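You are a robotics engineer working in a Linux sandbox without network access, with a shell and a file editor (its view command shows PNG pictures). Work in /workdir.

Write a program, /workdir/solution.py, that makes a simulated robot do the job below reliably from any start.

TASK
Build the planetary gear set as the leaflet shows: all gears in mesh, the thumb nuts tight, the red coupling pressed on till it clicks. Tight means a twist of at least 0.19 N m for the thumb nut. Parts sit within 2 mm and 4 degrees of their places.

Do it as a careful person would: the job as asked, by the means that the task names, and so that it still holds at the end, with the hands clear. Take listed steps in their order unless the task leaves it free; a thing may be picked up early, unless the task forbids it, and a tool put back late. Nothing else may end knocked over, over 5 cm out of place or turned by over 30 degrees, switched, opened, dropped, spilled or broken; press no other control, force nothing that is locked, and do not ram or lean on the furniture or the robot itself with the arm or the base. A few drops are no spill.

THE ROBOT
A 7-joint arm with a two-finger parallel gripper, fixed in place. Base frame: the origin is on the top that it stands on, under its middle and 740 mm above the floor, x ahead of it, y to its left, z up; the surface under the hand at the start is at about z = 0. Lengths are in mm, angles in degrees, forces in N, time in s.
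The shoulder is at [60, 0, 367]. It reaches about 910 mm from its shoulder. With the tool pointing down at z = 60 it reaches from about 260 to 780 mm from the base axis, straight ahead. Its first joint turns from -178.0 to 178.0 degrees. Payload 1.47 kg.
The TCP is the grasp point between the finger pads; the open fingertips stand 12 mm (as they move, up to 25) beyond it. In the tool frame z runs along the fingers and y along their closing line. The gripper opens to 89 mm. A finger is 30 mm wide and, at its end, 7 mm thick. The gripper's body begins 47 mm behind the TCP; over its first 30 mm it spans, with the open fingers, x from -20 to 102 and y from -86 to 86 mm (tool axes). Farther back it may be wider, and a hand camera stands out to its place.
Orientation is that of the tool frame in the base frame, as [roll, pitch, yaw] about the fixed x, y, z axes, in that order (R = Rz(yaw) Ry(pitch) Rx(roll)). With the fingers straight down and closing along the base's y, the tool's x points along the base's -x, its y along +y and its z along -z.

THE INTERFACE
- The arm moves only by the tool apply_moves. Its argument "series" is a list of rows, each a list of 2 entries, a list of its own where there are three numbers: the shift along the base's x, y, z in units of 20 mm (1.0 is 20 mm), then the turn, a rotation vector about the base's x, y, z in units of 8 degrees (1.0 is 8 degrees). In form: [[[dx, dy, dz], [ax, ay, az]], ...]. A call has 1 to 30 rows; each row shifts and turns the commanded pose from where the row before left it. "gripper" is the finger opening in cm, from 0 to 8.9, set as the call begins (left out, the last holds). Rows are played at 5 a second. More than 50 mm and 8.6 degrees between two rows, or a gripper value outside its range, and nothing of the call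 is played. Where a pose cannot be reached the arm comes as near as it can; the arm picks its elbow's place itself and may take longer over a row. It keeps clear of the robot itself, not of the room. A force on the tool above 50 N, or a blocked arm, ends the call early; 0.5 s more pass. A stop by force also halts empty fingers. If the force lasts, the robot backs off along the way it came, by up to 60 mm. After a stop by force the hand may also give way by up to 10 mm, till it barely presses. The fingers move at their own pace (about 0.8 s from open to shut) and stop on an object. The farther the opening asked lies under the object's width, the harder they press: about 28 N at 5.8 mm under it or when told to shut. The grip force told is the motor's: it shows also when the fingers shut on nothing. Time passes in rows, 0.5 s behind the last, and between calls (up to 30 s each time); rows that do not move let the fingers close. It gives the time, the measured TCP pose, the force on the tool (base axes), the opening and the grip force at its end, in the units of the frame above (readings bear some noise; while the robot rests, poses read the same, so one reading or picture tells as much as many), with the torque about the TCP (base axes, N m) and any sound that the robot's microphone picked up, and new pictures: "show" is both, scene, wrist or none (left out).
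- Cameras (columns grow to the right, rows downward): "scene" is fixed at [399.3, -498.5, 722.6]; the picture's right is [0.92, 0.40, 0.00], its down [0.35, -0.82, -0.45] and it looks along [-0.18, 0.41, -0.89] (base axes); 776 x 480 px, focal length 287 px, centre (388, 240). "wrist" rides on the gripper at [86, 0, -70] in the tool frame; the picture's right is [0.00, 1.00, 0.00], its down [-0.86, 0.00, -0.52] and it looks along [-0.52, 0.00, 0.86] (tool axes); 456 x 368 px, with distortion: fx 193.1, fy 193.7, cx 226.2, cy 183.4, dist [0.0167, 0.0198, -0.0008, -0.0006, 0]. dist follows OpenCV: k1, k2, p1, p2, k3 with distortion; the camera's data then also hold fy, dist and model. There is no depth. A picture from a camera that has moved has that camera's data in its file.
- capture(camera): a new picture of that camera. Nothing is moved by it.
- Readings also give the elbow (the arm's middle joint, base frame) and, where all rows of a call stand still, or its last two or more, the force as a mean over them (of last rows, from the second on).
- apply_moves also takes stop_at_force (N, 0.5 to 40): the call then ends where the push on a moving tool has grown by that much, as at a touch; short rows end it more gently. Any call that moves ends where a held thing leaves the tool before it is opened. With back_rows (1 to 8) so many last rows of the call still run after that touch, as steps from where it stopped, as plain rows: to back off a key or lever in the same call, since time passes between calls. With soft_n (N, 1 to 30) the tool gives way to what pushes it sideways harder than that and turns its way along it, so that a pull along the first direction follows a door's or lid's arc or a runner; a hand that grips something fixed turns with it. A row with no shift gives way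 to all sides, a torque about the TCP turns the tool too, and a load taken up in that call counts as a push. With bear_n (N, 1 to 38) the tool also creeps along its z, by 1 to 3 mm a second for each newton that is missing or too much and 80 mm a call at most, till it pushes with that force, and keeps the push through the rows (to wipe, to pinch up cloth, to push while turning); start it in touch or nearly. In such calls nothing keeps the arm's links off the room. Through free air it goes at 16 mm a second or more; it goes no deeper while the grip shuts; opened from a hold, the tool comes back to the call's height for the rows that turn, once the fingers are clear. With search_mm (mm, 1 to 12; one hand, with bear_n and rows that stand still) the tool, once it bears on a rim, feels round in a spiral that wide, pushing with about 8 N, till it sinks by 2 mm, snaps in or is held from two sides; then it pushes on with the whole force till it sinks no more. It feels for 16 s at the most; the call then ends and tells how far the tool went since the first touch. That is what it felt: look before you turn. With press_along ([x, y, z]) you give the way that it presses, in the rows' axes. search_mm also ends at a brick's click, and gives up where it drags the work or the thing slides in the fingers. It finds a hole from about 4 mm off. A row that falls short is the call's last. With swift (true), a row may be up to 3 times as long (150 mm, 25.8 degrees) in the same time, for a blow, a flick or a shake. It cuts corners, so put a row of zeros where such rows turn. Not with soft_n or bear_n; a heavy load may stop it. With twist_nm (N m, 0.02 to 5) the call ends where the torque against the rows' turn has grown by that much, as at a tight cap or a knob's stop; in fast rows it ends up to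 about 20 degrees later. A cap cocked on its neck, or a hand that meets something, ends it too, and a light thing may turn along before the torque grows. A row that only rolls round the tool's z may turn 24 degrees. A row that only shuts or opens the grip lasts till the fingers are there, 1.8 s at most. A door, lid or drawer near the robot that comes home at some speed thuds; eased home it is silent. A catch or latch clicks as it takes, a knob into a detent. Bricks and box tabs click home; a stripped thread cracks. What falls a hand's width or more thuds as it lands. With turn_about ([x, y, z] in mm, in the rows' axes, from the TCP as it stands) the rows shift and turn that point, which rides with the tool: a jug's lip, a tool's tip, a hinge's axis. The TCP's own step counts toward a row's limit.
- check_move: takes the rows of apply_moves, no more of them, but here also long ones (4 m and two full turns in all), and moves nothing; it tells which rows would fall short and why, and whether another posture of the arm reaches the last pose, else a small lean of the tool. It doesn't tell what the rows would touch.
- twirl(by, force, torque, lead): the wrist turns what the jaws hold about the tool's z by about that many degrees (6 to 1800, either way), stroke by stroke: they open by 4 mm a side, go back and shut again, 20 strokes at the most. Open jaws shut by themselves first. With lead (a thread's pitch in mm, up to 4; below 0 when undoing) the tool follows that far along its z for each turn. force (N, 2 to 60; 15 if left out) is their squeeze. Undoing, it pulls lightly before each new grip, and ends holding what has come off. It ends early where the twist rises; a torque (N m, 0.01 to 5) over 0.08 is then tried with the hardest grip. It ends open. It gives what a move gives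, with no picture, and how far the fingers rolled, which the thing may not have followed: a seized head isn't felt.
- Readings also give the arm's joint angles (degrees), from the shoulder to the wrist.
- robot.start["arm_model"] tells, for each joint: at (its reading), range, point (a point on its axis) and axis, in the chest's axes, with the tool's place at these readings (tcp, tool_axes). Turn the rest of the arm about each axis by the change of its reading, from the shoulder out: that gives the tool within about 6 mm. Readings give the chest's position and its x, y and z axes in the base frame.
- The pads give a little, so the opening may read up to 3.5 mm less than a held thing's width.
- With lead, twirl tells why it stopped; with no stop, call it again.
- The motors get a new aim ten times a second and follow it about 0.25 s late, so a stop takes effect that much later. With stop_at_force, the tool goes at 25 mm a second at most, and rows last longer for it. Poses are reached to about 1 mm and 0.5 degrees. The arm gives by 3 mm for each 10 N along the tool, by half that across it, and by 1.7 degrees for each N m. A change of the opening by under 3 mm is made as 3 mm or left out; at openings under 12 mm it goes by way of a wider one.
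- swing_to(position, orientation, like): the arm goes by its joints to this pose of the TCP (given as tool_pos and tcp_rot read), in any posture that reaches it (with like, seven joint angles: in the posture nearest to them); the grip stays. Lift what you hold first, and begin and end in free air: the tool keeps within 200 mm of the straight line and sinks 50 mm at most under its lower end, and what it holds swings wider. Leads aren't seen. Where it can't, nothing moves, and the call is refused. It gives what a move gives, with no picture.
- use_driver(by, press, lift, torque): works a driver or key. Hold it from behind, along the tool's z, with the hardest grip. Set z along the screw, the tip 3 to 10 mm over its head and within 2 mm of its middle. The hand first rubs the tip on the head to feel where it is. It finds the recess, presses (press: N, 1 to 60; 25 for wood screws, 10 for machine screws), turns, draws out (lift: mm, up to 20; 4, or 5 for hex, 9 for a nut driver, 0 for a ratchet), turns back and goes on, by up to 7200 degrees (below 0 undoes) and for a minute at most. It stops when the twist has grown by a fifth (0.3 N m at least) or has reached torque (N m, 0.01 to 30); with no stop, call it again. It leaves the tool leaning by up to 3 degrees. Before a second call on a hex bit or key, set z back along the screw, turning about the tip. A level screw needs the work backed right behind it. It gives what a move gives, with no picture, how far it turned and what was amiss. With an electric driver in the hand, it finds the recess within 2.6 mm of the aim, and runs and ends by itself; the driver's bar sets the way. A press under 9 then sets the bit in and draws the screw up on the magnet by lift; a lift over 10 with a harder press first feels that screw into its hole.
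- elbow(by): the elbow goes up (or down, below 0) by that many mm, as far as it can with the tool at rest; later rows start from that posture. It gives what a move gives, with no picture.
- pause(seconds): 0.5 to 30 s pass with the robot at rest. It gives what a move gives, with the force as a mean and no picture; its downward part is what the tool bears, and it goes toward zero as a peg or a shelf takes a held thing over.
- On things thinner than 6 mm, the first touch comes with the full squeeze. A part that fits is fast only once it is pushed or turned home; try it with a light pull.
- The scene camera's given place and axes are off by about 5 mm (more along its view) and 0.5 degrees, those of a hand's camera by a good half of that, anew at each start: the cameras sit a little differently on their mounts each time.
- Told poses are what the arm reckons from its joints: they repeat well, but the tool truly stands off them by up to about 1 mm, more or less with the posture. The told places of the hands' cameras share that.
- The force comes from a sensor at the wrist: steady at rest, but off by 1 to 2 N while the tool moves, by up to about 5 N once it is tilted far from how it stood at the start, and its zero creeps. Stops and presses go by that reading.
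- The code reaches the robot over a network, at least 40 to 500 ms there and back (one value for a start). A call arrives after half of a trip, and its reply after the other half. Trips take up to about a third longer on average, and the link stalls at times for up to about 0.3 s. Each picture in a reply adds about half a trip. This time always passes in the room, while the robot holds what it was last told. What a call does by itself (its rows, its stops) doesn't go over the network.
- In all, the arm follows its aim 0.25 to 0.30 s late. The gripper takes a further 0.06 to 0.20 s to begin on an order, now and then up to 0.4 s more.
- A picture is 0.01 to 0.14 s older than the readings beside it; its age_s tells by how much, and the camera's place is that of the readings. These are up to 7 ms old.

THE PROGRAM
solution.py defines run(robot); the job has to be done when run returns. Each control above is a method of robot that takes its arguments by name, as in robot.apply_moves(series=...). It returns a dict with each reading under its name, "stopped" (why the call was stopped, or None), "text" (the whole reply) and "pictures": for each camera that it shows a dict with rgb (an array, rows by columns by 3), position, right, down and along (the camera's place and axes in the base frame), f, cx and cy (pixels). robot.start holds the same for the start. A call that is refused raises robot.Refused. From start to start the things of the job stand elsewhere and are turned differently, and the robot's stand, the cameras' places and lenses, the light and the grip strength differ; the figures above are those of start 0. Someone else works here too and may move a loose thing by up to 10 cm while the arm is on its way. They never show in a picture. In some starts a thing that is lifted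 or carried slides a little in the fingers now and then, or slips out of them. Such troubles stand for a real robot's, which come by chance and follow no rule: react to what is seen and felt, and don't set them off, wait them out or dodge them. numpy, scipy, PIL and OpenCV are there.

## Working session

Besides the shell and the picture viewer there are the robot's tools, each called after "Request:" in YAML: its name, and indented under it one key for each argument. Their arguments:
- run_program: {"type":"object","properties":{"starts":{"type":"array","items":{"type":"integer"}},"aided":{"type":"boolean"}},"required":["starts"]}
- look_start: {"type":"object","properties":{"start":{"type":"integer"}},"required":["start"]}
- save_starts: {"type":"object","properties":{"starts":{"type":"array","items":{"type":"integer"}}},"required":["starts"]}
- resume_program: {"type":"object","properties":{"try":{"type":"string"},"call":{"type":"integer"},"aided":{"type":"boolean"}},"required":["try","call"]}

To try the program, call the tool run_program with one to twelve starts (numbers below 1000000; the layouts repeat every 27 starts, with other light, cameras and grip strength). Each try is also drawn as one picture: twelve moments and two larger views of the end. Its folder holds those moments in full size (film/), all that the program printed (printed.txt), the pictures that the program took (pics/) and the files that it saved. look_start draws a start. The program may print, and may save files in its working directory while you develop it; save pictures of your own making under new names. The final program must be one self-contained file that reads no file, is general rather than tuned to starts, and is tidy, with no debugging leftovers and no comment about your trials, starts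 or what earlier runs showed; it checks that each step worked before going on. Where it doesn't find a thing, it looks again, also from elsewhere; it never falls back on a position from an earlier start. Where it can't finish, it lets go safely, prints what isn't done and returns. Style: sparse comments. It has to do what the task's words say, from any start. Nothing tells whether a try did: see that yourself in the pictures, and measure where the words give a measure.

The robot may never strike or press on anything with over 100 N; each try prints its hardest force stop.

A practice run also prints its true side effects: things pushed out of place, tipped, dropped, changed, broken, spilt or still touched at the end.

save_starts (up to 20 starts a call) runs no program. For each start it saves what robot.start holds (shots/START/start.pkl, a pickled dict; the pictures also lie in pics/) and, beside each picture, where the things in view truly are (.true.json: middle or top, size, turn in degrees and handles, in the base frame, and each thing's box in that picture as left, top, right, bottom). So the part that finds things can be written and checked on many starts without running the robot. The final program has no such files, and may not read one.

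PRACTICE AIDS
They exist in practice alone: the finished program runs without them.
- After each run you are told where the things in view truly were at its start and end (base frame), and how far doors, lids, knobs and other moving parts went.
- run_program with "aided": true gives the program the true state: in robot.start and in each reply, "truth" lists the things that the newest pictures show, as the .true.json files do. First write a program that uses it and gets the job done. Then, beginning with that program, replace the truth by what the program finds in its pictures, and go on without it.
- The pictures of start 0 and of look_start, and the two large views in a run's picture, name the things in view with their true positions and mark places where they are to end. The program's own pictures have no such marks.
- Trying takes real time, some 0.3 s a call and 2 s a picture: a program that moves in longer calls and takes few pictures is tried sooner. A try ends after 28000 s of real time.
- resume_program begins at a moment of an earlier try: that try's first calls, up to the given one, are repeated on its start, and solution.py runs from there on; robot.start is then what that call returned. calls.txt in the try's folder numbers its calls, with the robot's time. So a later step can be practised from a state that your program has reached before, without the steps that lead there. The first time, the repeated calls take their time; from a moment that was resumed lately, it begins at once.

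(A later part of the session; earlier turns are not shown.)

```bash
cd /workdir && cat src/c_arm.py && sed -n 1,470p src/d_plan.py
```

```text
# ---------------------------------------------------------------- the arm

FINGERS_DOWN = np.diag([1.0, -1.0, -1.0])
STILL = [[0, 0, 0], [0, 0, 0]]


def hand_pose(p, heading, tilt=0.0):
    """Fingers down, the camera toward the heading, the fingertips tilted toward it."""
    return Pose(np.array(p, float), spin(heading) @ turn([0, -tilt, 0]) @ FINGERS_DOWN)


def heading_of(pose):
    return bearing(pose.R[:, 1]) + 90


def line(a, b, step=40.0, angle=8.0):
    shift, rotation = b.p - a.p, turn_between(a.R, b.R)
    count = int(max(np.linalg.norm(shift) / step, np.linalg.norm(rotation) / angle)) + 1
    return [a.moved(shift * k / count, rotation * k / count) for k in range(1, count + 1)]


class Arm:
    def __init__(self, robot):
        self.robot, self.mount, self.heard = robot, np.zeros(6), ""
        self.note(robot.start)
        model = robot.start["arm_model"]
        chest = Pose(np.array(robot.start["chest position"]), np.array(robot.start["chest axes"]).T)
        self.links = (chest(model["point"]), np.array(model["axis"]) @ chest.R.T, np.array(model["at"]))
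        self.link_tool = Pose(chest(model["tcp"]), self.pose.R)
        self.limits = np.array(model["range"])
        self.shoulder = self.links[0][1]

    def note(self, reply):
        rotation = Rotation.from_euler("xyz", reply["tcp_rot"], degrees=True).as_matrix()
        self.pose = Pose(np.array(reply["tool_pos"], float), rotation)
        self.force, self.moment = np.array(reply["wrist_force"]), np.array(reply["moment"])
        self.joints, self.opening = np.array(reply["joint angles"]), reply["opening"]
        self.stopped, self.reply = reply["stopped"], reply
        self.heard += str(reply.get("heard", ""))

    def call(self, name, **arguments):
        try:
            self.note(getattr(self.robot, name)(**arguments))
        except self.robot.Refused as refusal:
            raise Trouble(f"{name} was refused: {refusal}") from refusal

    def azimuth(self, p):
        return bearing(p - self.shoulder)

    def radius(self, p):
        return float(level_gap(p, self.shoulder))

    def spare_reach(self, pose):
        """How much farther the arm could stretch toward this pose."""
        wrist = pose.inverse()(self.shoulder) + (0, 0, 246.8)
        return 648.5 - float(np.hypot(wrist[2], np.hypot(*wrist[:2]) - 76))

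    def plain_posture(self, pose):
        """Joint angles for a pose, with the elbow straight above the line to the hand."""
        azimuth = self.azimuth(pose.p)
        q = np.array([azimuth, 20, 0, 110, 0, 50, wrap(azimuth - heading_of(pose))])
        for _ in range(80):
            frame, points, axes = Pose(np.zeros(3)), [], []
            for point, axis, angle in zip(*self.links[:2], q - self.links[2]):
                points.append(frame(point))
                axes.append(frame.R @ axis)
                rotation = turn(axis * angle)
                frame = frame @ Pose(point - rotation @ point, rotation)
            tool = frame @ self.link_tool
            error = np.r_[pose.p - tool.p, 300 * np.radians(turn_between(tool.R, pose.R))]
            if np.linalg.norm(error) < 0.1:
                break
            slopes = np.vstack([np.cross(axes, tool.p - points).T, 300 * np.array(axes).T])
            slopes[:, 2] = 0
            step = np.degrees(slopes.T @ np.linalg.solve(slopes @ slopes.T + 25 * np.eye(6), error))
            q = np.clip(q + step * min(1, 15 / abs(step).max()), *self.limits.T)
        return q

    def swing(self, pose):
        angles = Rotation.from_matrix(pose.R).as_euler("xyz", degrees=True)
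        self.call("swing_to", position=pose.p.tolist(), orientation=angles.tolist(),
                  like=self.plain_posture(pose).tolist())

    def arc(self, a, b, step=45.0):
        """Poses from a to b that go round the base and keep the last joint in its range."""
        def parts(pose):
            azimuth, heading = self.azimuth(pose.p), heading_of(pose)
            return (np.array([self.radius(pose.p), azimuth, pose.p[2], wrap(heading - azimuth)]),
                    spin(-heading) @ pose.R)

        (first, tilted), (last, tilt) = parts(a), parts(b)
        rotation = turn_between(tilted, tilt)

        def between(share):
            radius, azimuth, z, roll = first + (last - first) * share
            return Pose(polar(radius, azimuth, z) + self.shoulder * (1, 1, 0),
                        spin(azimuth + roll) @ turn(rotation * share) @ tilted)

        fine = [between(share) for share in np.linspace(0, 1, 9)]
        count = int(8 * max(max(np.linalg.norm(v.p - u.p) / step, np.linalg.norm(turn_between(u.R, v.R)) / 8.2)
                            for u, v in zip(fine, fine[1:]))) + 1
        return [between(k / count) for k in range(1, count + 1)]

    def rows(self, poses):
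        return [[((b.p - a.p) / 20).tolist(), (turn_between(a.R, b.R) / 8).tolist()]
                for a, b in zip([self.pose] + poses, poses)]

    def can_follow(self, poses):
        rows = self.rows(poses[::-1][::len(poses) // 25 + 1][::-1])
        return "every row is in reach" in self.robot.check_move(series=rows)["text"]

    def follow(self, poses, **options):
        """Plays a path; tells whether it ran to its end."""
        rows = self.rows([pose for a, b in zip([self.pose] + poses, poses) for pose in line(a, b, 48, 8.4)])
        for first in range(0, len(rows), 30):
            self.call("apply_moves", series=rows[first:first + 30], **options)
            if self.stopped:
                return False
        return True

    def move(self, pose, step=40.0, **options):
        return self.follow(line(self.pose, pose, step), **options)

    def settle(self, pose, within=0.5):
        for _ in range(3):
            there = (np.linalg.norm(pose.p - self.pose.p) < within
                     and np.linalg.norm(turn_between(self.pose.R, pose.R)) < 0.5)
            if there or not self.move(pose, stop_at_force=10):
                break

    def roll(self, angle, step=22.0, after=0, **options):
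        """Turns the upright hand on the spot, after so many rows of rest."""
        count = int(abs(angle) / step) + 1
        row = [[0, 0, 0], [0, 0, angle / count / 8]]
        self.call("apply_moves", series=[STILL] * after + [row] * count, **options)

    def wait(self, rows=1, **options):
        self.call("apply_moves", series=[STILL] * rows, **options)

    def grip(self, opening):
        self.wait(gripper=float(np.clip(opening / 10, 0, 8.9)))

    def look(self):
        self.wait(show="wrist")
        return View(self.reply["pictures"]["wrist"], self.mount, self.pose, self.opening)


# ---------------------------------------------------------------- the work place

def hand_boxes(opening):
    """Low and high corners of boxes around the hand, in the tool frame; the six of the fingers first."""
    y, z = opening / 2, tip_reach(opening)
    finger = [(15, y + 7.5, z - 9, z), (15, y + 13.5, z - 38, z - 9), (16, y + 22, z - 55, z - 38)]
    boxes = [[(-x, min(side * y, side * out), top), (x, max(side * y, side * out), tip)]
             for x, out, top, tip in finger for side in (-1, 1)]
    rest = [(-22, 22, max(y + 47, 64), -85, -30), (-34, 40, 64, -140, -45), (-60, -30, 36, -114, -66),
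            (74, 114, 26, -94, -51), (38, 80, 14, -117, -78), (-48, 48, 48, -200, -140),
            (-122, 50, 75, -300, -200)]
    return np.array(boxes + [[(x0, -half, z0), (x1, half, z1)] for x0, x1, half, z0, z1 in rest])


def corners(boxes):
    return np.vstack([grid(*box.T) for box in boxes])


def box_gap(pose, boxes, points):
    """The least distance between boxes and points, up to 25 mm."""
    local, least = (points - pose.p) @ pose.R, 25.0
    for low, high in boxes:
        near = local[(local[:, 2] > low[2] - least) & (local[:, 2] < high[2] + least)]
        if len(near):
            outside = np.maximum(np.maximum(low - near, near - high), 0)
            least = min(least, float(np.sqrt(np.einsum("ij,ij->i", outside, outside).min())))
    return least


def stand_points():
    """The robot's own plate, pedestal and column."""
    plate = grid(np.linspace(-137, 137, 35), np.linspace(-128, 213, 43), [65, 82, 100])
    plate = plate[(plate[:, 2] == 100) | (abs(plate[:, 0]) > 136) | (abs(plate[:, 1] - 42.5) > 170)]
    angles = np.arange(0, 360, 5.0)
    return np.vstack([plate] + [polar(110, angles, z) for z in range(0, 65, 8)]
                     + [polar(65, angles, z) + (60, 0, 0) for z in range(100, 400, 20)])


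def leaflet_points():
    """The leaflet's stand, with its foot along x and its face leaning back along y."""
    points = grid(np.arange(-210, 211, 7.0), np.arange(0, 197, 7.0), np.arange(0, 267, 7.0))
    x, y, z = points.T
    return points[(y > 0.51 * z - 4) & (y < 197 - 0.22 * z) & ((y < 0.51 * z + 3) | (abs(x) == 210))]


# The height of each part's foot: when it is home, where the hand lets go of it,
# up to which it is caught and cannot fall, and just clear of what it fits into.
HEIGHTS = {"ring": (22, 24.8, 29.5, 32), "bush": (7, 7, 13.3, 19), "pin": (5, 5, 13.2, 19),
           "planet": (22, 22, 48, 60), "sun": (13, 13, 21, 32), "cover": (48, 48, 62, 87),
           "nut": (53, 60, 62.5, 70), "coupling": (69.3, 76.3, 79, 87)}
MAP_TICKS = np.arange(-960, 960, 4.0)
# Ratings of what is seen, and how crisp the edges of a part are from close by if it rests as supposed.
SURE, DOUBTFUL, STRAY = 0.95, 0.62, 0.36
CRISP = {"pin": 0.29, "sun": 0.29, "planet": 0.43}


class Site:
    """The bench, the carrier, the parts built onto it (in its frame) and the loose parts."""

    def __init__(self, carrier):
        self.carrier, self.built, self.loose, self.racks = carrier, [], [], []
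        self.stand, self.leaflet, self.bumps, self.hints = stand_points(), np.zeros((0, 3)), [], []
        self.margins = np.full((len(MAP_TICKS),) * 2, 99, np.float32)

    def assembly(self, without=None):
        shape = SHAPES["carrier"]
        for part in self.built:
            shape = shape if part is without else shape.plus(part.shape, part.pose)
        return shape

    def seat(self, kind, index=0):
        """Where a part belongs in the carrier's frame; gears are turned so as to mesh."""
        spots = {"pin": PIN_SPOTS, "planet": PIN_SPOTS, "nut": POST_SPOTS}.get(kind, np.zeros((1, 3)))
        yaw, way = 0.0, bearing(PIN_SPOTS[index])
        if kind in ("planet", "sun"):
            yaw = way + (self.built[0].pose.yaw - way) * TEETH["ring"] / TEETH["planet"]
        if kind == "sun":
            yaw = way + (180 - (yaw - way - 180) * TEETH["planet"]) / TEETH["sun"]
        return Pose(spots[index] + UP * HEIGHTS[kind][0], spin(yaw))

    def wanted(self, kind):
        return COUNTS[kind] - sum(part.kind == kind for part in self.built)

    def count(self, kind, least=0.0):
        return sum(thing.kind == kind and thing.score > least for thing in self.loose)

    def things(self):
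        """All that is known to be on the bench, in the base frame."""
        built = [Thing(part.kind, self.carrier @ part.pose) for part in self.built]
        return [Thing("carrier", self.carrier)] + built + self.racks + self.loose

    def obstacles(self, without=(), near=None):
        points = np.vstack([self.stand, self.leaflet] + self.bumps
                           + [thing.skin for thing in self.things() if thing not in without])
        return points if near is None else points[level_gap(points, near) < 400]

    def margin(self, points):
        """How far the points lie inside the bare bench; below zero over its edge or a strange thing."""
        return View.sample(self.margins, (points[..., 1::-1] - MAP_TICKS[0]) / 4)

    def vacant(self, spot, but=None):
        return (all(other is but or level_gap(other.skin, spot).min() > 7 for other in self.loose)
                and (level_gap(self.leaflet, spot) > 14).all())

    def footprint(self, inside, *outsides):
        """Where on the map some points fall best on a strange thing and others on the bench, and how well."""
        def best(centres, yaws):
            share = lambda zone, yaw: ramp(self.margin(centres[:, None] + zone @ spin(yaw).T), -6, 6).mean(1)
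            scores = np.array([(1 - share(inside, yaw)) * np.prod([share(zone, yaw) for zone in outsides], 0)
                               for yaw in yaws])
            i, j = np.unravel_index(scores.argmax(), scores.shape)
            return centres[j], yaws[i], scores[i, j]

        centre, yaw, _ = best(unit(self.carrier.p) * 480 + disc(450, 10), np.arange(0, 360, 5.0))
        centre, yaw, score = best(centre + disc(16, 1.5), yaw + np.arange(-5, 5.1, 0.5))
        return Pose(centre, spin(yaw)), score

    def find_furniture(self, views):
        """Places the leaflet, whose drawings must not be taken for parts, and the rack."""
        row = lambda half, *ys: grid(np.linspace(-half, half, 10), ys, [0])
        pose, score = self.footprint(row(200, 6, 50, 120), row(200, -6, -14), grid([-245, -222, 222, 245], [8], [0]))
        if score > 0.6:
            self.leaflet = pose(leaflet_points() - (0, 5, 0))
            for view in views:
                view.hide(self.leaflet[self.leaflet[:, 2] > 15])
        pose, _ = self.footprint(row(90, -12, 0, 12), row(90, -28), row(90, 28), grid([-110, 110], [-30, 0, 30], [0]))
        shape = SHAPES["rack"]
        pose = edge_search(views, shape, spun(pose, range(-6, 7)), disc(12, 1.5))
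        pose = edge_fit(views, shape, pose, freedom(2, 2, yaw=1))
        if edge_scores(views, shape, pose)[0] > 0.4:
            self.racks = [Thing("rack", pose)]

    def survey(self, views, dismissed):
        """Maps the bare bench and finds the parts that are still wanted."""
        points = grid(MAP_TICKS, MAP_TICKS, [0])
        bare = np.max([view.sample(view.colours[BENCH], view.pixel(points))
                       * (level_gap(points, view.eye) < 2.5 * view.eye[2]) for view in views], 0) > 0.6
        bare = cv2.morphologyEx(bare.reshape(self.margins.shape).astype(np.uint8), cv2.MORPH_OPEN, np.ones((3, 3)))

        def draw_margins(things):
            known = np.zeros_like(bare)
            for thing in things:
                known[tuple(np.clip((thing.skin[:, :2].T - MAP_TICKS[0] + 2) // 4, 0, len(known) - 1).astype(int))] = 1
            image = cv2.medianBlur(bare | cv2.dilate(known, np.ones((5, 5))), 3)
            self.margins = 4 * (cv2.distanceTransform(image, cv2.DIST_L2, 3)
                                - cv2.distanceTransform(1 - image, cv2.DIST_L2, 3))

        def bench_around(spot, radius):
            return float((self.margin(spot + polar(radius, np.arange(0, 360, 10.0))) > 0).mean())

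        def plausible(spot, radius):
            aside = np.cross(unit(self.carrier.p), spot)[2]
            on_carrier = abs(self.carrier.inverse()(spot)[:2]).max() < 72
            return abs(aside) < 420 and not on_carrier and self.vacant(spot) and bench_around(spot, radius + 22) > 0.3

        def missing(kind):
            return self.count(kind) < self.wanted(kind)
< truncated lines 307-379 >
...p.unique(feet[:, k], return_inverse=True)
            local = (near[:, k] + values[:, None]).astype(np.float32)
            squares = squares + (np.maximum(np.maximum(low[k] - local, local - high[k]), 0) ** 2)[index]
        least = np.minimum(least, np.sqrt(squares.min(1, initial=most ** 2)))
    return least


def let_down(R, lean):
    """The hand's attitude that gives a lean to a part whose attitude in the tool frame is R."""
    axis = FINGERS_DOWN @ R[:, 2]
    way = int(abs(axis[1]) > 0.7)
    attitude = turn(polar(wrap(lean - np.degrees(np.arctan2(axis[way], axis[2]))), 90 * way + 90)) @ FINGERS_DOWN
    return attitude if lean else turn(np.degrees(np.cross(attitude @ R[:, 2], UP))) @ attitude


def let_go_costs(kind, R, width, feet):
    """For each lean at which a held part can be let go, the cost of that and of what it settles into."""
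    leans = {lean: 0.6 * lean + 6 * bool(lean) for lean in range(0, TIPPING.get(kind, 0) + 1, 5)}
    leans.update({lean: max(40 + 0.5 * lean, 1.3 * lean - 32) for lean, _ in RESTS[kind] if lean})
    leans.update({100: 95} if 90 in leans else {})
    for lean in {*leans, *(-lean for lean in leans)}:
        attitude = let_down(R, lean)
        tilt = Pose(0, -attitude).lean
        if tilt < 66:
            fall = feet @ attitude[2] + (SHAPES[kind].skin @ (attitude @ R)[2]).min() - hand_bottom(attitude, width + 6)
            yield lean, np.where(fall < (7 if lean or kind in TIPPING else 0),
                                 leans[abs(lean)] + 0.1 * tilt + 0.5 * max(tilt - 45, 0) + 3 * np.maximum(fall, 0), np.inf)


def contacts(kind):
    """Ways to put a part between the pads: width, attitude in the tool frame, middle points of contact and cost."""
    for rank, (width, first, last) in enumerate(BARRELS[kind]):
        for swivel, side in product(range(-180, 180, 5), (RING_WALL, -RING_WALL) if kind == "ring" else (0,)):
            yield width, FINGERS_DOWN @ turn([0, swivel, 0]), grid([0], [side], np.arange(first, last, 0.5)), 8 * rank
    for (radius, first, last), side in product(FACES.get(kind, ()), (90, -90)):
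        yield last - first, turn([side, 0, 0]), disc(radius, 2) + UP * (first + last) / 2, 25


@cache
def holds(kind):
    """All holds that bite well enough and from which the part can be set down."""
    found, skin = [], SHAPES[kind].skin
    for width, R, spots, cost in contacts(kind):
        reach, centre = tip_reach(width), spots.mean(0)
        span = np.linalg.norm(spots - centre, axis=1).max()
        xs, depths = np.arange(-60, 61, 2.5), centre[2] - CLEAR[kind] + np.arange(-60, 60) * 1.3
        feet = grid(xs[abs(xs) < span + 13], [0], reach - depths[(depths > -span) & (depths < 24)]) - R @ centre
        x, _, z = np.moveaxis(spots @ R.T + feet[:, None], -1, 0)
        bitten = (abs(x) < 13.5) & (z < reach + 0.01) & (z > reach - 32)
        bite = np.minimum(bitten.sum(1) / 2, 30)
        x, depth = ((bitten * each).sum(1) / np.maximum(bitten.sum(1), 1) for each in (x, reach - z))
        tips = hand_bottom(R.T, width) - feet @ R[:, 2]
        fits = (R[2, 2] < -0.93) & (tips > CLEAR[kind] - 0.1) & (cost == 0)
        # Held near the pads' edge, the bush gets past the posts.
        aside = 10 * (kind == "bush") * fits
        costs = (cost + 15 * ~fits + 2.5 * np.maximum(12 - bite, 0) - 0.2 * bite + 0.3 * abs(x - aside)
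                 + 2 * np.maximum(abs(x) - 10, 0) + 2 * np.maximum(6 - depth, 0) - 0.02 * depth
                 + SLIDING * (kind == "ring") * ((R[2, 2] > -0.999) | (bite < 10.5)))
        costs += np.min([each for _, each in let_go_costs(kind, R, width, feet)] + [np.inf + 0 * costs], 0)
        good = np.isfinite(costs) & (bite >= 5) & (depth > 2)
        if good.any() and kind != "ring":
            good[good] = hand_gaps(hand_boxes(width + 1.6), skin @ R.T, feet[good], 1.0) > 0.5
        if good.any():
            found.append(Hold(width, R, feet[good], costs[good]))
    return found


class Planner:
    def __init__(self, arm, site):
        self.arm, self.site = arm, site

    def reach_cost(self, tool):
        spare, roll = self.arm.spare_reach(tool), abs(wrap(heading_of(tool) - self.arm.azimuth(tool.p)))
        if not 8 < spare < 488 or roll > 145:
            return np.inf
        sideways = np.cross(polar(1, self.arm.azimuth(tool.p)), tool.axis)[2]
        return 0.5 * max(30 - spare, 0) + 0.3 * max(spare - 440, 0) + 0.06 * roll + 15 * abs(sideways)

    def room_cost(self, tools, opening, obstacles):
        boxes = hand_boxes(opening)
        gap = min(box_gap(tool, boxes, obstacles) for tool in tools)
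        if gap < 1:
            return np.inf
        points = tools[0](corners(boxes))
        overhang = np.maximum(8 - self.site.margin(points) - 0.4 * points[:, 2], 0)
        return 3 * max(8 - gap, 0) + min(1.5 * overhang[:48].max(), 30) + min(0.3 * overhang[48:].max(), 25)

    def attitudes(self, thing):
        """The holds on a part with the hand's attitudes for them and their least costs, cheapest first."""
        axis = thing.pose.axis
        frames = tilting(axis) @ spin(bearing(axis) if thing.lying else self.arm.azimuth(thing.middle)) @ TURNS
        options = []
        for hold in holds(thing.kind):
            hands = frames @ hold.R.T
            tilts, slants = np.degrees(np.arccos(np.clip(-hands[:, 2, 2], -1, 1))), abs(hands[:, 2, 1])
            steady = (hands * self.arm.pose.R).sum((1, 2)) > 2.989
            costs = 0.25 * tilts + 4 * (tilts > 2) + 40 * slants - 4 * steady
            options += [(costs[k] + hold.costs.min(), costs[k], hold, hands[k]) for k in np.flatnonzero(tilts < 63)]
        return sorted(options, key=lambda option: option[0])

    def grasps(self, thing, without=(), count=6, bound=SLIDING / 2):
        """The best few grasps that are in reach and clear of everything else."""
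        obstacles, foot, found = self.site.obstacles([thing, *without], thing.middle), thing.pose.p, []
        close = obstacles[(level_gap(obstacles, thing.middle) < thing.shape.radius + 45) & (obstacles[:, 2] < 100)]
        top = max(thing.skin[:, 2].max(), close[:, 2].max(initial=0) * thing.stray)
        for least, cost, hold, R in self.attitudes(thing):
            if least > bound:
                break
            costs = hold.costs + cost + self.reach_cost(Pose(foot - R @ hold.feet[hold.costs.argmin()], R))
            good = (costs < bound) & (foot[2] - hold.feet @ R[2] + hand_bottom(R, hold.width) > 0.5)
            if not good.any():
                continue
            fingers = np.vstack([hand_boxes(hold.width + extra)[:4] for extra in (0, 4)])
            gaps = hand_gaps(fingers, (close - foot) @ R, hold.feet[good], 5.0)
            best = np.argmin(costs[good] - 3 * gaps + 1e6 * (gaps < 1))
            if gaps[best] < 1:
                continue
            held = Pose(hold.feet[good][best], hold.R)
            tool = Pose(foot - R @ held.p, R)
            back = -tool.axis * max(top + 14 - tool([0, 0, 25])[2], 30) / -tool.axis[2]
            path = [tool.moved(back * share) for share in (0, 0.25, 0.5, 1)]
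            path += [path[3].moved(UP * z) for z in (30, 60) if self.arm.radius(tool.p) < 330]
            cost, extra = min((self.room_cost(path, hold.width + extra, obstacles) + cost, extra)
                              for extra, cost in ((14, 0), (7, 8), (4, 25)))
            cost += costs[good][best]
            if cost < bound and np.isfinite(self.reach_cost(path[3])):
                found.append(Grasp(tool, path[3], held, hold.width, hold.width + extra, cost))
                found = sorted(found, key=lambda grasp: grasp.cost)[:count]
                bound = found[-1].cost if len(found) == count else bound
        return found

    def lookouts(self, spot):
        """Free poses of the hand from which its camera sees a spot from five well spread directions."""
        obstacles, options = self.site.obstacles(near=spot), []
        floor = max(obstacles[(level_gap(obstacles, spot) < 60) & (obstacles[:, 2] < 99), 2].max(initial=0) + 25, 75)
        boxes = hand_boxes(89)
        for roll, tilt, distance in product(range(-135, 136, 45), range(-30, 46, 15), (70, 95, 125, 160)):
            tool = hand_pose(spot, self.arm.azimuth(spot) + roll, tilt)
            tool = tool.moved(-tool.R @ (30, 0, distance))
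            way, points = unit(tool([86, 0, -70]) - spot), tool(corners(boxes))
            cost = 0.3 * self.reach_cost(tool) + 0.15 * distance + 0.1 * abs(tilt) + 200 * max(0.8 - way[2], 0)
            cost += 0.3 * max((30 - self.site.margin(points) - 0.4 * points[:, 2]).max(), 0)
            if np.isfinite(cost) and points[:, 2].min() > floor and box_gap(tool, boxes, obstacles) > 15:
                options.append((tool, way, cost))
        chosen = []
        apart = lambda way: min([40] + [np.degrees(np.arccos(min(way @ other, 1))) for _, other, _ in chosen])
        while options and len(chosen) < 5:
            chosen.append(options.pop(int(np.argmax([apart(way) - cost for _, way, cost in options]))))
        return sorted((tool for tool, _, _ in chosen), key=lambda tool: wrap(heading_of(tool) - self.arm.azimuth(spot)))

    def fitting(self, held, width, seat):
        """The best pose of the hand for putting the held part onto its seat, as a turn about the seat's axis."""
        if held.pose.lean < 158:
            return None
        step = PERIODS[held.kind] if held.kind in ("planet", "sun", "cover") else 4
        obstacles, best = self.site.obstacles(near=seat.p), (np.inf, None)
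        lift = UP * (4 if held.kind == "ring" else 0.5)
        for angle in np.arange(0, 360, step):
            tool = spun(seat, [angle])[0] @ held.pose.inverse()
            cost = self.reach_cost(tool) + 0.02 * np.linalg.norm(turn_between(tool.R, self.arm.pose.R))
            if cost < best[0]:
                tools = [tool.moved(lift + UP * height) for height in (0, 4, 12)]
                cost += self.room_cost(tools, width + 6, obstacles) + self.room_cost(tools[1:], width + 6, obstacles)
                best = min(best, (cost, angle), key=lambda pair: pair[0])
        return best[1]

    @staticmethod
    def rest_pose(held, width, lean, spot, heading):
        """The hand's pose that sets the held part on a spot with a given lean."""
        tool = Pose(np.zeros(3), spin(heading) @ let_down(held.pose.R, lean))
        part = Thing(held.kind, tool @ held.pose)
        return tool.moved((spot - part.middle) * (1, 1, 0) - UP * min(part.skin[:, 2].min(), hand_bottom(tool.R, width)))

    def resting_place(self, held, width, shunned, reachable):
        """The lean, a bare spot away from a shunned one, and the hand's heading for setting a part down."""
        arm, obstacles, centre = self.arm, self.site.obstacles(), self.site.carrier.p
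        spots = np.vstack([polar(radius, arm.azimuth(centre) + np.arange(-45, 46, 3.0)) for radius in range(310, 660, 20)])
        spots += arm.shoulder * (1, 1, 0)
        low = obstacles[obstacles[:, 2] < 70][::3]
        room = np.minimum(self.site.margin(spots), [level_gap(low, spot).min() for spot in spots])
        costs = 0.03 * level_gap(spots, centre) + 0.02 * level_gap(spots, arm.pose.p)
        costs += 60 * (level_gap(spots, arm.pose.p) < 50)
        if shunned is not None:
            costs += np.maximum(250 - level_gap(spots, shunned), 0)
        leans = sorted(let_go_costs(held.kind, held.pose.R, width, held.pose.p[None]), key=lambda option: option[1][0])
        best, place, tries = np.inf, None, 0
        for lean, (extra,) in leans:
            # A part that does not end upright has to lie so that the next grasp can raise it.
            lying = abs(lean) > 60
            spare = room - max(held.shape.radius, held.shape.height / 2 * lying)
            options = [(extra + costs[k] + 0.8 * max(45 - spare[k], 0), k, roll)
                       for k in np.flatnonzero(spare > 10) for roll in range(-135, 136, 27)]
            for cost, k, roll in sorted(options, key=lambda option: option[0] + 60 * lying * RANDOM.random()):
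                if cost >= best or (place and tries > 40):
                    continue
                option = (lean, spots[k], arm.azimuth(spots[k]) + roll)
                tool = self.rest_pose(held, width, *option)
                cost += self.reach_cost(tool)
                cost += self.room_cost([tool], width + 12, obstacles) if cost < best else 0
                if cost < best and lying:
                    tries += 1
                    again = self.grasps(Thing(held.kind, tool @ held.pose).settled(), count=1, bound=min(best - cost, 250))
                    cost += again[0].cost if again else 250
                if cost < best and reachable(tool):
                    best, place = cost, option
        if place is None:
            raise Trouble(f"there is no free spot for the {held.kind}")
        return place

    def nudge(self, thing):
        """A pose of the shut fingers on top of a part, and a shift that draws it out of its corner."""
        obstacles, skin, middle = self.site.obstacles([thing], thing.middle), thing.skin, thing.middle
        obstacles = obstacles[(level_gap(obstacles, middle) < 90) | (obstacles[:, 2] > 45)]
        walls, tools = obstacles[obstacles[:, 2] > skin[:, 2].min() + 3], []
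        for roll, x, y in product(range(-135, 136, 15), (-12, 0, 12), (-6, 0, 6)):
            tool = hand_pose(middle, self.arm.azimuth(middle) + roll)
            tool = tool.moved(tool.R @ (x, y, 0))
            under = skin[(abs(tool.inverse()(skin)[:, :2]) < (14, 8)).all(1), 2]
            if len(under) and np.isfinite(self.reach_cost(tool)):
                tool.p[2] = under.max() + tip_reach(5)
                tools.append((0.5 * np.hypot(x, y) + self.room_cost([tool], 5, obstacles), tool))
        tools = [pair for pair in sorted(tools, key=lambda pair: pair[0]) if np.isfinite(pair[0])][:30]
        roomy = lambda shift: level_gap(walls, middle + shift).min(initial=60) + 8 * RANDOM.random()
        for shift in sorted(polar(22, np.arange(0, 360, 20)), key=roomy, reverse=True):
            for _, tool in tools:
                if np.isfinite(self.room_cost([tool.moved(shift * k / 3) for k in (1, 2, 3)], 5, obstacles)):
                    return tool, shift
        return None

    def drag(self, ring):
        """A short way along which the ring can slide into easy reach."""
        obstacles, options = self.site.obstacles([ring], ring.middle), []
        for angle, length in product(range(0, 360, 15), range(25, 130, 10)):
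            shift = polar(length, angle)
            way = ring.middle + np.linspace(0.2, 1, 5)[:, None] * shift
            gap = min(self.site.margin(way).min(), min(level_gap(obstacles, spot).min() for spot in way)) - 65
            if 240 < self.arm.radius(way[-1]) < 745 and gap > 2:
                options.append((0.2 * length + max(20 - gap, 0), shift))
        return min(options, key=lambda option: option[0])[1] if options else None
```

```bash
cd /workdir && sed -n 1,330p src/e_job.py
```

```text
# ---------------------------------------------------------------- the job

STEPS = ([("ring", 0), ("bush", 0)] + [(kind, k) for kind in ("pin", "planet") for k in range(3)]
         + [("sun", 0), ("cover", 0)] + [("nut", k) for k in range(3)] + [("coupling", 0)])
# Views of the bench: the hand's distance from the base, its offset to the side, its height and its tilt.
SURVEY = [(200, 0, 150, -22), (290, 70, 190, 5), (290, -70, 190, 5), (440, -80, 190, 22), (440, 80, 190, 22),
          (630, 70, 190, 30), (630, -70, 190, 30), (430, 0, 300, 20)]
TWISTS = {"planet": (6, -6, 12, 3, -3), "sun": (6, -6, 12, -12, 3), "cover": (1.5, -1.5, 3, -3)}
TIGHT, TIGHTEN = 0.22, 0.27
STROKE = 100.0
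# What hangs from the hand travels above the tallest loose part.
LEVEL = 72


class Job:
    def __init__(self, robot):
        self.start, self.arm = robot.start, Arm(robot)
        self.site = Site(Pose(np.array([2000.0, 0, 0])))
        self.planner = Planner(self.arm, self.site)
        self.held, self.width = None, 0.0
        self.surveyed, self.lost, self.dismissed = False, [], []

    # -------- moving

    def raised(self, tool, level):
        """The pose, lifted till the hand and what it holds are above a level."""
        points = corners(hand_boxes(self.arm.opening))
        points = points if self.held is None else np.vstack([points, self.held.skin[::5]])
        return tool.moved(UP * max(level - tool(points)[:, 2].min(), 0))

    def gap(self, tool, obstacles, opening=None):
        gap = box_gap(tool, hand_boxes(opening or self.arm.opening), obstacles)
        if self.held is not None:
            gap = min(gap, Thing(self.held.kind, tool @ self.held.pose).gaps(obstacles).min())
        return gap

    def route(self, goal, opening=None, step=42.0):
        """Up, round at a height that clears all that is known, and down again."""
        arm, obstacles, best = self.arm, self.site.obstacles(), (-1, None)
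        # The way round the leaflet leads over the middle of the bench.
        middle = self.over_bench((arm.radius(arm.pose.p) + arm.radius(goal.p)) / 2, 0, 0, 0)
        for via, level in product(([], [middle]), range(LEVEL, 200, 12)):
            stops = [self.raised(tool, level) for tool in [arm.pose, *via, goal]]
            across = [self.raised(tool, level) for a, b in zip(stops, stops[1:]) for tool in arm.arc(a, b, step)]
            gap = min(self.gap(tool, obstacles, opening) for tool in stops[:1] + across)
            if gap > best[0]:
                best = (gap, line(arm.pose, stops[0], step) + across + line(across[-1], goal, step))
            if gap > 9:
                break
        return best[1]

    def check_motion(self):
        if self.held is not None and self.arm.opening < self.width - 4.5:
            self.lost.append(Thing(self.held.kind, self.arm.pose @ self.held.pose))
            self.held = None
            raise Slip(f"the {self.lost[-1].kind} slipped out of the fingers")

    def travel(self, goal, opening=None):
        arm = self.arm
        options = {} if opening is None else {"gripper": min(opening / 10, 8.9)}
        heavy = self.held is not None and self.held.kind == "ring"
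        arrived = arm.follow(self.route(self.raised(goal, LEVEL - 4), opening, 20 if heavy else 42), **options)
        self.check_motion()
        if arrived and np.linalg.norm(goal.p - arm.pose.p) > 3:
            self.feel(goal, 8)
        if not arrived or np.linalg.norm(goal.p - arm.pose.p) > 6:
            raise Trouble(f"the arm did not get through: {arm.stopped or 'out of reach'}")

    def feel(self, goal, force=5.0, step=5.0):
        """Moves until something is touched; tells how much of the way was left."""
        way = unit(goal.p - self.arm.pose.p)
        self.arm.move(goal, step, stop_at_force=force)
        self.check_motion()
        return float((goal.p - self.arm.pose.p) @ way)

    def withdraw(self, height):
        """Rises straight up, or first comes out from under the robot's own plate."""
        start, obstacles = self.arm.pose, self.site.obstacles(near=self.arm.pose.p)

        def way(shift):
            out = start.moved(shift)
            return (line(start, start.moved(UP * 3)) + line(start.moved(UP * 3), out, 12)
                    + line(out, out.moved(UP * (110 - shift[2])), 20))

        if min(self.gap(start.moved(UP * z), self.site.stand) for z in range(0, 110, 10)) < 5:
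            headings = self.arm.azimuth(start.p) + np.arange(-90, 91, 30)
            shifts = [polar(*option) for option in product((20, 40, 65), headings, (4, 15, 30, 45))]
            shifts += [UP * 3 - 55 * start.axis]
            path = way(max(shifts, key=lambda shift: -0.02 * np.linalg.norm(shift) + sum(
                min(self.gap(tool, obstacles), 7) - 7 for tool in way(shift))))
            self.arm.follow(path[:-1], stop_at_force=12)
        else:
            self.arm.follow(line(start, start.moved(UP * 12), 6) + [start.moved(UP * height)])
        self.check_motion()

    def over_bench(self, radius, side, z, tilt):
        ahead = self.arm.azimuth(self.site.carrier.p)
        return hand_pose(self.arm.shoulder * (1, 1, 0) + polar(radius, ahead, z) + polar(side, ahead + 90), ahead, tilt)

    def straighten(self):
        """Brings the elbow and the wrist back to their plain posture once they have wandered off."""
        arm, home = self.arm, self.over_bench(420, 0, 330, 0)
        if abs(arm.joints[2]) > 40 or abs(arm.joints[4]) > 65:
            arm.follow(self.route(home))
            for _ in range(2):
                try:
                    arm.swing(home)
                    break
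                except Trouble:
                    arm.call("elbow", by=150)
            self.check_motion()

    # -------- looking

    def find_carrier(self):
        arm, pictures = self.arm, self.start["pictures"]
        views = [View(pictures["scene"]), View(pictures["wrist"], None, arm.pose, arm.opening)]
        arm.move(arm.pose.moved(UP * max(380 - arm.pose.p[2], 0)), gripper=8.9)
        for roll in (None, -90, 0, 90, 0):
            if roll is not None:
                azimuth = arm.azimuth(arm.pose.p)
                arm.swing(hand_pose(polar(330, azimuth, 400) + arm.shoulder * (1, 1, 0), azimuth + roll))
                arm.wait(show="both")
                views = [View(arm.reply["pictures"]["scene"]), arm.look()]
            score, spot = max((carrier_spot(view) for view in views), key=lambda found: found[0])
            if score > (0.65 if roll is None else 0.5):
                self.site.carrier = Pose(spot)
                arm.swing(self.over_bench(arm.radius(spot) - 30, 0, 330, 0))
                if self.place_carrier(range(0, 360, 3)):
                    return
        raise Trouble("the carrier was not found")

    def place_carrier(self, turns):
        """Finds the carrier anew from above its last place."""
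        arm, site = self.arm, self.site
        for roll in (0, 50):
            heading = arm.azimuth(site.carrier.p) + roll
            self.travel(hand_pose(site.carrier.p + UP * 215 - polar(45, heading), heading))
            view, shape = arm.look(), site.assembly()
            score, spot = carrier_spot(view)
            for centre in (spot, site.carrier.p):
                pose = edge_search([view], shape, spun(Pose(centre, site.carrier.R), turns), disc(16, 2))
                pose = edge_fit([view], shape, pose, freedom(3, 3, 3, yaw=3))
                if edge_scores([view], shape, pose)[0] > 0.45:
                    site.carrier = Pose(pose.p * (1, 1, 0), pose.R)
                    return True
        return False

    def calibrate(self):
        arm, site, views = self.arm, self.site, []
        for roll in (100, 0, -100):
            heading = arm.azimuth(site.carrier.p) + roll
            self.travel(hand_pose(site.carrier.p + UP * 100 - polar(15, heading), heading))
            views.append(arm.look())
        # Only the square outline tells the carrier's three thirds apart.
        score, mount, pose = max((fit_mount(views, pose) for pose in spun(site.carrier, (0, 120, 240))),
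                                 key=lambda fit: fit[0])
        if score < 0.42:
            raise Trouble("the pictures of the carrier do not agree")
        arm.mount, site.carrier = mount, pose

    def survey(self, shift=0):
        arm, site, views = self.arm, self.site, []
        self.straighten()
        stops = [(radius + shift, side, z, tilt) for radius, side, z, tilt in SURVEY]
        if self.lost:
            along, side, _ = spin(-arm.azimuth(site.carrier.p)) @ (self.lost[-1].middle - arm.shoulder)
            radius, tilt = np.clip(along - 70, 270, 700), np.interp(along, (300, 500, 800), (0, 15, 30))
            stops += [(radius, np.clip(side, -40, 40) + aside, 135, tilt) for aside in (-50, 50)]
        for stop in stops:
            self.travel(self.over_bench(*stop), 89)
            views.append(arm.look())
        before = self.lost[::-1] + [thing for thing in site.loose if thing.score > SURE and thing not in self.lost]
        site.survey(views, self.dismissed)
        self.surveyed, self.lost = True, []
        for old in before:
            expected = min(sum(thing.kind == old.kind for thing in before), site.wanted(old.kind))
            there = any(thing.score > SURE and level_gap(thing.middle, old.middle) < 10 for thing in site.loose)
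            if site.count(old.kind, SURE) < expected and not there:
                spots = [old.middle] + [site.carrier.p] * int(40 < level_gap(old.middle, site.carrier.p) < 170)
                if not any(self.hunt(old, spot) for spot in spots):
                    self.lost.append(old)

    def hunt(self, thing, spot):
        """Looks from all round for a part that may lie on or against other things; tells whether it was found."""
        arm, site, views = self.arm, self.site, []
        distance = level_gap(spot, site.carrier.p)
        spot = spot * (1, 1, 0) + UP * (15 + 0.4 * site.assembly().height * (distance < 60))
        for tool in self.planner.lookouts(spot):
            if arm.can_follow(self.route(tool, 89)):
                self.travel(tool, 89)
                views.append(arm.look())
        if len(views) < 2:
            return False
        if distance < 130 and not self.track(views) and self.place_carrier(range(-45, 46, 3)):
            self.track(views)
        known = [other for other in site.things() if other not in site.loose or other.score > SURE]
        stray = Hunt(views, thing.kind, spot, known).best()
        if stray.score < STRAY:
            return False
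        thing.pose, thing.score, thing.stray = stray.pose, stray.score + SURE, True
        others = [other for other in site.loose if other.score > SURE or level_gap(thing.skin, other.middle).min() > 10]
        rivals = [other for other in others if other.kind == thing.kind]
        if rivals and len(rivals) >= site.wanted(thing.kind):
            others.remove(min(rivals, key=lambda other: other.score))
        site.loose = [thing] + others
        return True

    def track(self, views):
        """Follows the carrier and the turn of the ring."""
        site, shape = self.site, self.site.assembly()
        if self.held is not None:
            shape = shape.behind(self.held.shape, site.carrier.inverse() @ views[0].tool @ self.held.pose)
        pose = edge_search(views, shape, [site.carrier], disc(4, 1))
        pose = edge_fit(views, shape, pose, freedom(2, 2, 1, yaw=2))
        if edge_scores(views, shape, pose)[0] < 0.3:
            return False
        site.carrier = pose
        if 0 < len(site.built) < 9:
            site.built[0].pose = self.match(views[0], site.built[0]).pose
        return True

    def inspect(self, seat):
        """Looks at a place on the carrier from up to three sides; yields the views."""
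        arm, site = self.arm, self.site
        for roll in (0, -80, 80):
            spot = site.carrier(seat.p * (0.5, 0.5, 0))
            heading = arm.azimuth(spot) + roll
            tool = hand_pose(spot + UP * max(site.assembly().height + 45, seat.p[2] + 80) - polar(10, heading), heading, 5)
            self.travel(tool, 70)
            view = arm.look()
            if self.track([view]):
                yield view
            elif not self.place_carrier(range(-45, 46, 3)):
                raise Trouble("the carrier is not in its place")

    def seated(self, kind, seat):
        """The part as it is seen on its seat, if it is there."""
        for view in self.inspect(seat):
            part = self.match(view, Thing(kind, seat))
            if part.score > 0.42:
                return part
        site, part = self.site, Thing(kind, self.site.carrier @ seat)
        self.lost = [thing for thing in self.lost if thing.kind != kind]
        if not self.hunt(part, part.pose.p):
            self.lost.append(part)
        elif np.linalg.norm(part.pose.p - site.carrier(seat.p)) < 1.5 and part.pose.lean < 4:
            site.loose.remove(part)
            return Thing(kind, Pose(seat.p, spin(part.pose.yaw - site.carrier.yaw)))
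        return None

    def watch_hold(self, view):
        """Follows the held part, which may slide or swivel between the pads."""
        arm, held, tool, fits = self.arm, self.held, view.tool, hold_fits(view, self.held)
        rate = lambda seen: np.array([edge_scores([seen], held.shape, seen.tool @ fit)[0] for fit in fits])
        scores = rate(view)
        if scores[1] > scores[0] + 0.05:
            # Another background tells a true change from a chance likeness.
            arm.move(tool.moved(UP * 35))
            self.check_motion()
            scores = (scores + 2 * rate(arm.look())) / 3
            self.feel(tool, 8)
        best = int(scores[1] > scores[0] + 0.04)
        self.held = Thing(held.kind, fits[best], float(scores[best]))

    # -------- handling

    def plan(self, thing, dragging=False):
        for grasp in self.planner.grasps(thing, bound=SLIDING * (0.5 + dragging)):
            if self.arm.can_follow(self.route(grasp.hover, grasp.opening) + [grasp.tool]):
                return grasp
        return None

    def dismiss(self, thing, why):
        self.dismissed.append(thing)
        self.site.bumps = []
        self.lost.append(thing)
        raise Trouble(f"the {thing.kind} {why}")

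    def sight(self, thing):
        """Places a loose part and its neighbours exactly from close by."""
        views, site = [self.arm.look()], self.site
        for other in site.loose:
            if other is not thing and not other.stray and level_gap(other.middle, thing.middle) < 110:
                fit = appraise(views, other, 4)
                other.pose = fit.pose if fit.score > 1.05 else other.pose
        fit = appraise(views, thing, 6)
        for lean, foot in RESTS[thing.kind]:
            rival = appraise(views, best_fit(views, thing.kind, thing.middle, lean, foot), 3)
            if rival.score > fit.score + 0.1 and site.vacant(rival.middle, thing):
                fit = rival
        edges = edge_scores(views, fit.shape, fit.pose)[0]
        if edges < CRISP.get(thing.kind, 0.5) or (edges < 0.45 and fit.score < 0.68):
            site.loose.remove(thing)
            if fit.score > 0.45 and self.hunt(thing, fit.middle):
                return
            if fit.score < SURE:
                self.dismiss(thing, "is not where it was seen")
            site.loose.append(thing)
        thing.pose = fit.pose

    def approach(self, thing, dragging=False):
        """Brings the open hand over a part; gives the grasp, if a closer look still leaves room for one."""
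        arm = self.arm
        for looks in range(4):
            grasp = self.plan(thing, dragging)
            if grasp is None or (looks and np.linalg.norm(turn_between(arm.pose.R, grasp.tool.R)) < 15
                                 and np.linalg.norm(arm.pose.p - grasp.hover.p) < 20):
                break
            self.travel(grasp.hover, grasp.opening)
            if thing.stray or looks == 3:
                break
            self.sight(thing)
        return grasp

    def fumbled(self, thing, grasp, why):
        """Keeps the next grasp away from where the fingertips have been."""
        tips = grid([-8, 8], np.array([-1, 1]) * (grasp.opening / 2 + 4), [tip_reach(grasp.opening)])
        self.site.bumps.append(self.arm.pose(tips))
        self.lost.append(thing)
        raise Trouble(f"the fingers {why} the {thing.kind}")

    def grasp(self, thing, grasp):
        arm = self.arm
        arm.move(grasp.hover, gripper=min(grasp.opening / 10, 8.9))
        # The ring needs all the depth that the bench allows.
        deeper = 3.0 * (thing.kind == "ring")
        left = self.feel(grasp.tool.moved(deeper * grasp.tool.axis), 4) - deeper
```

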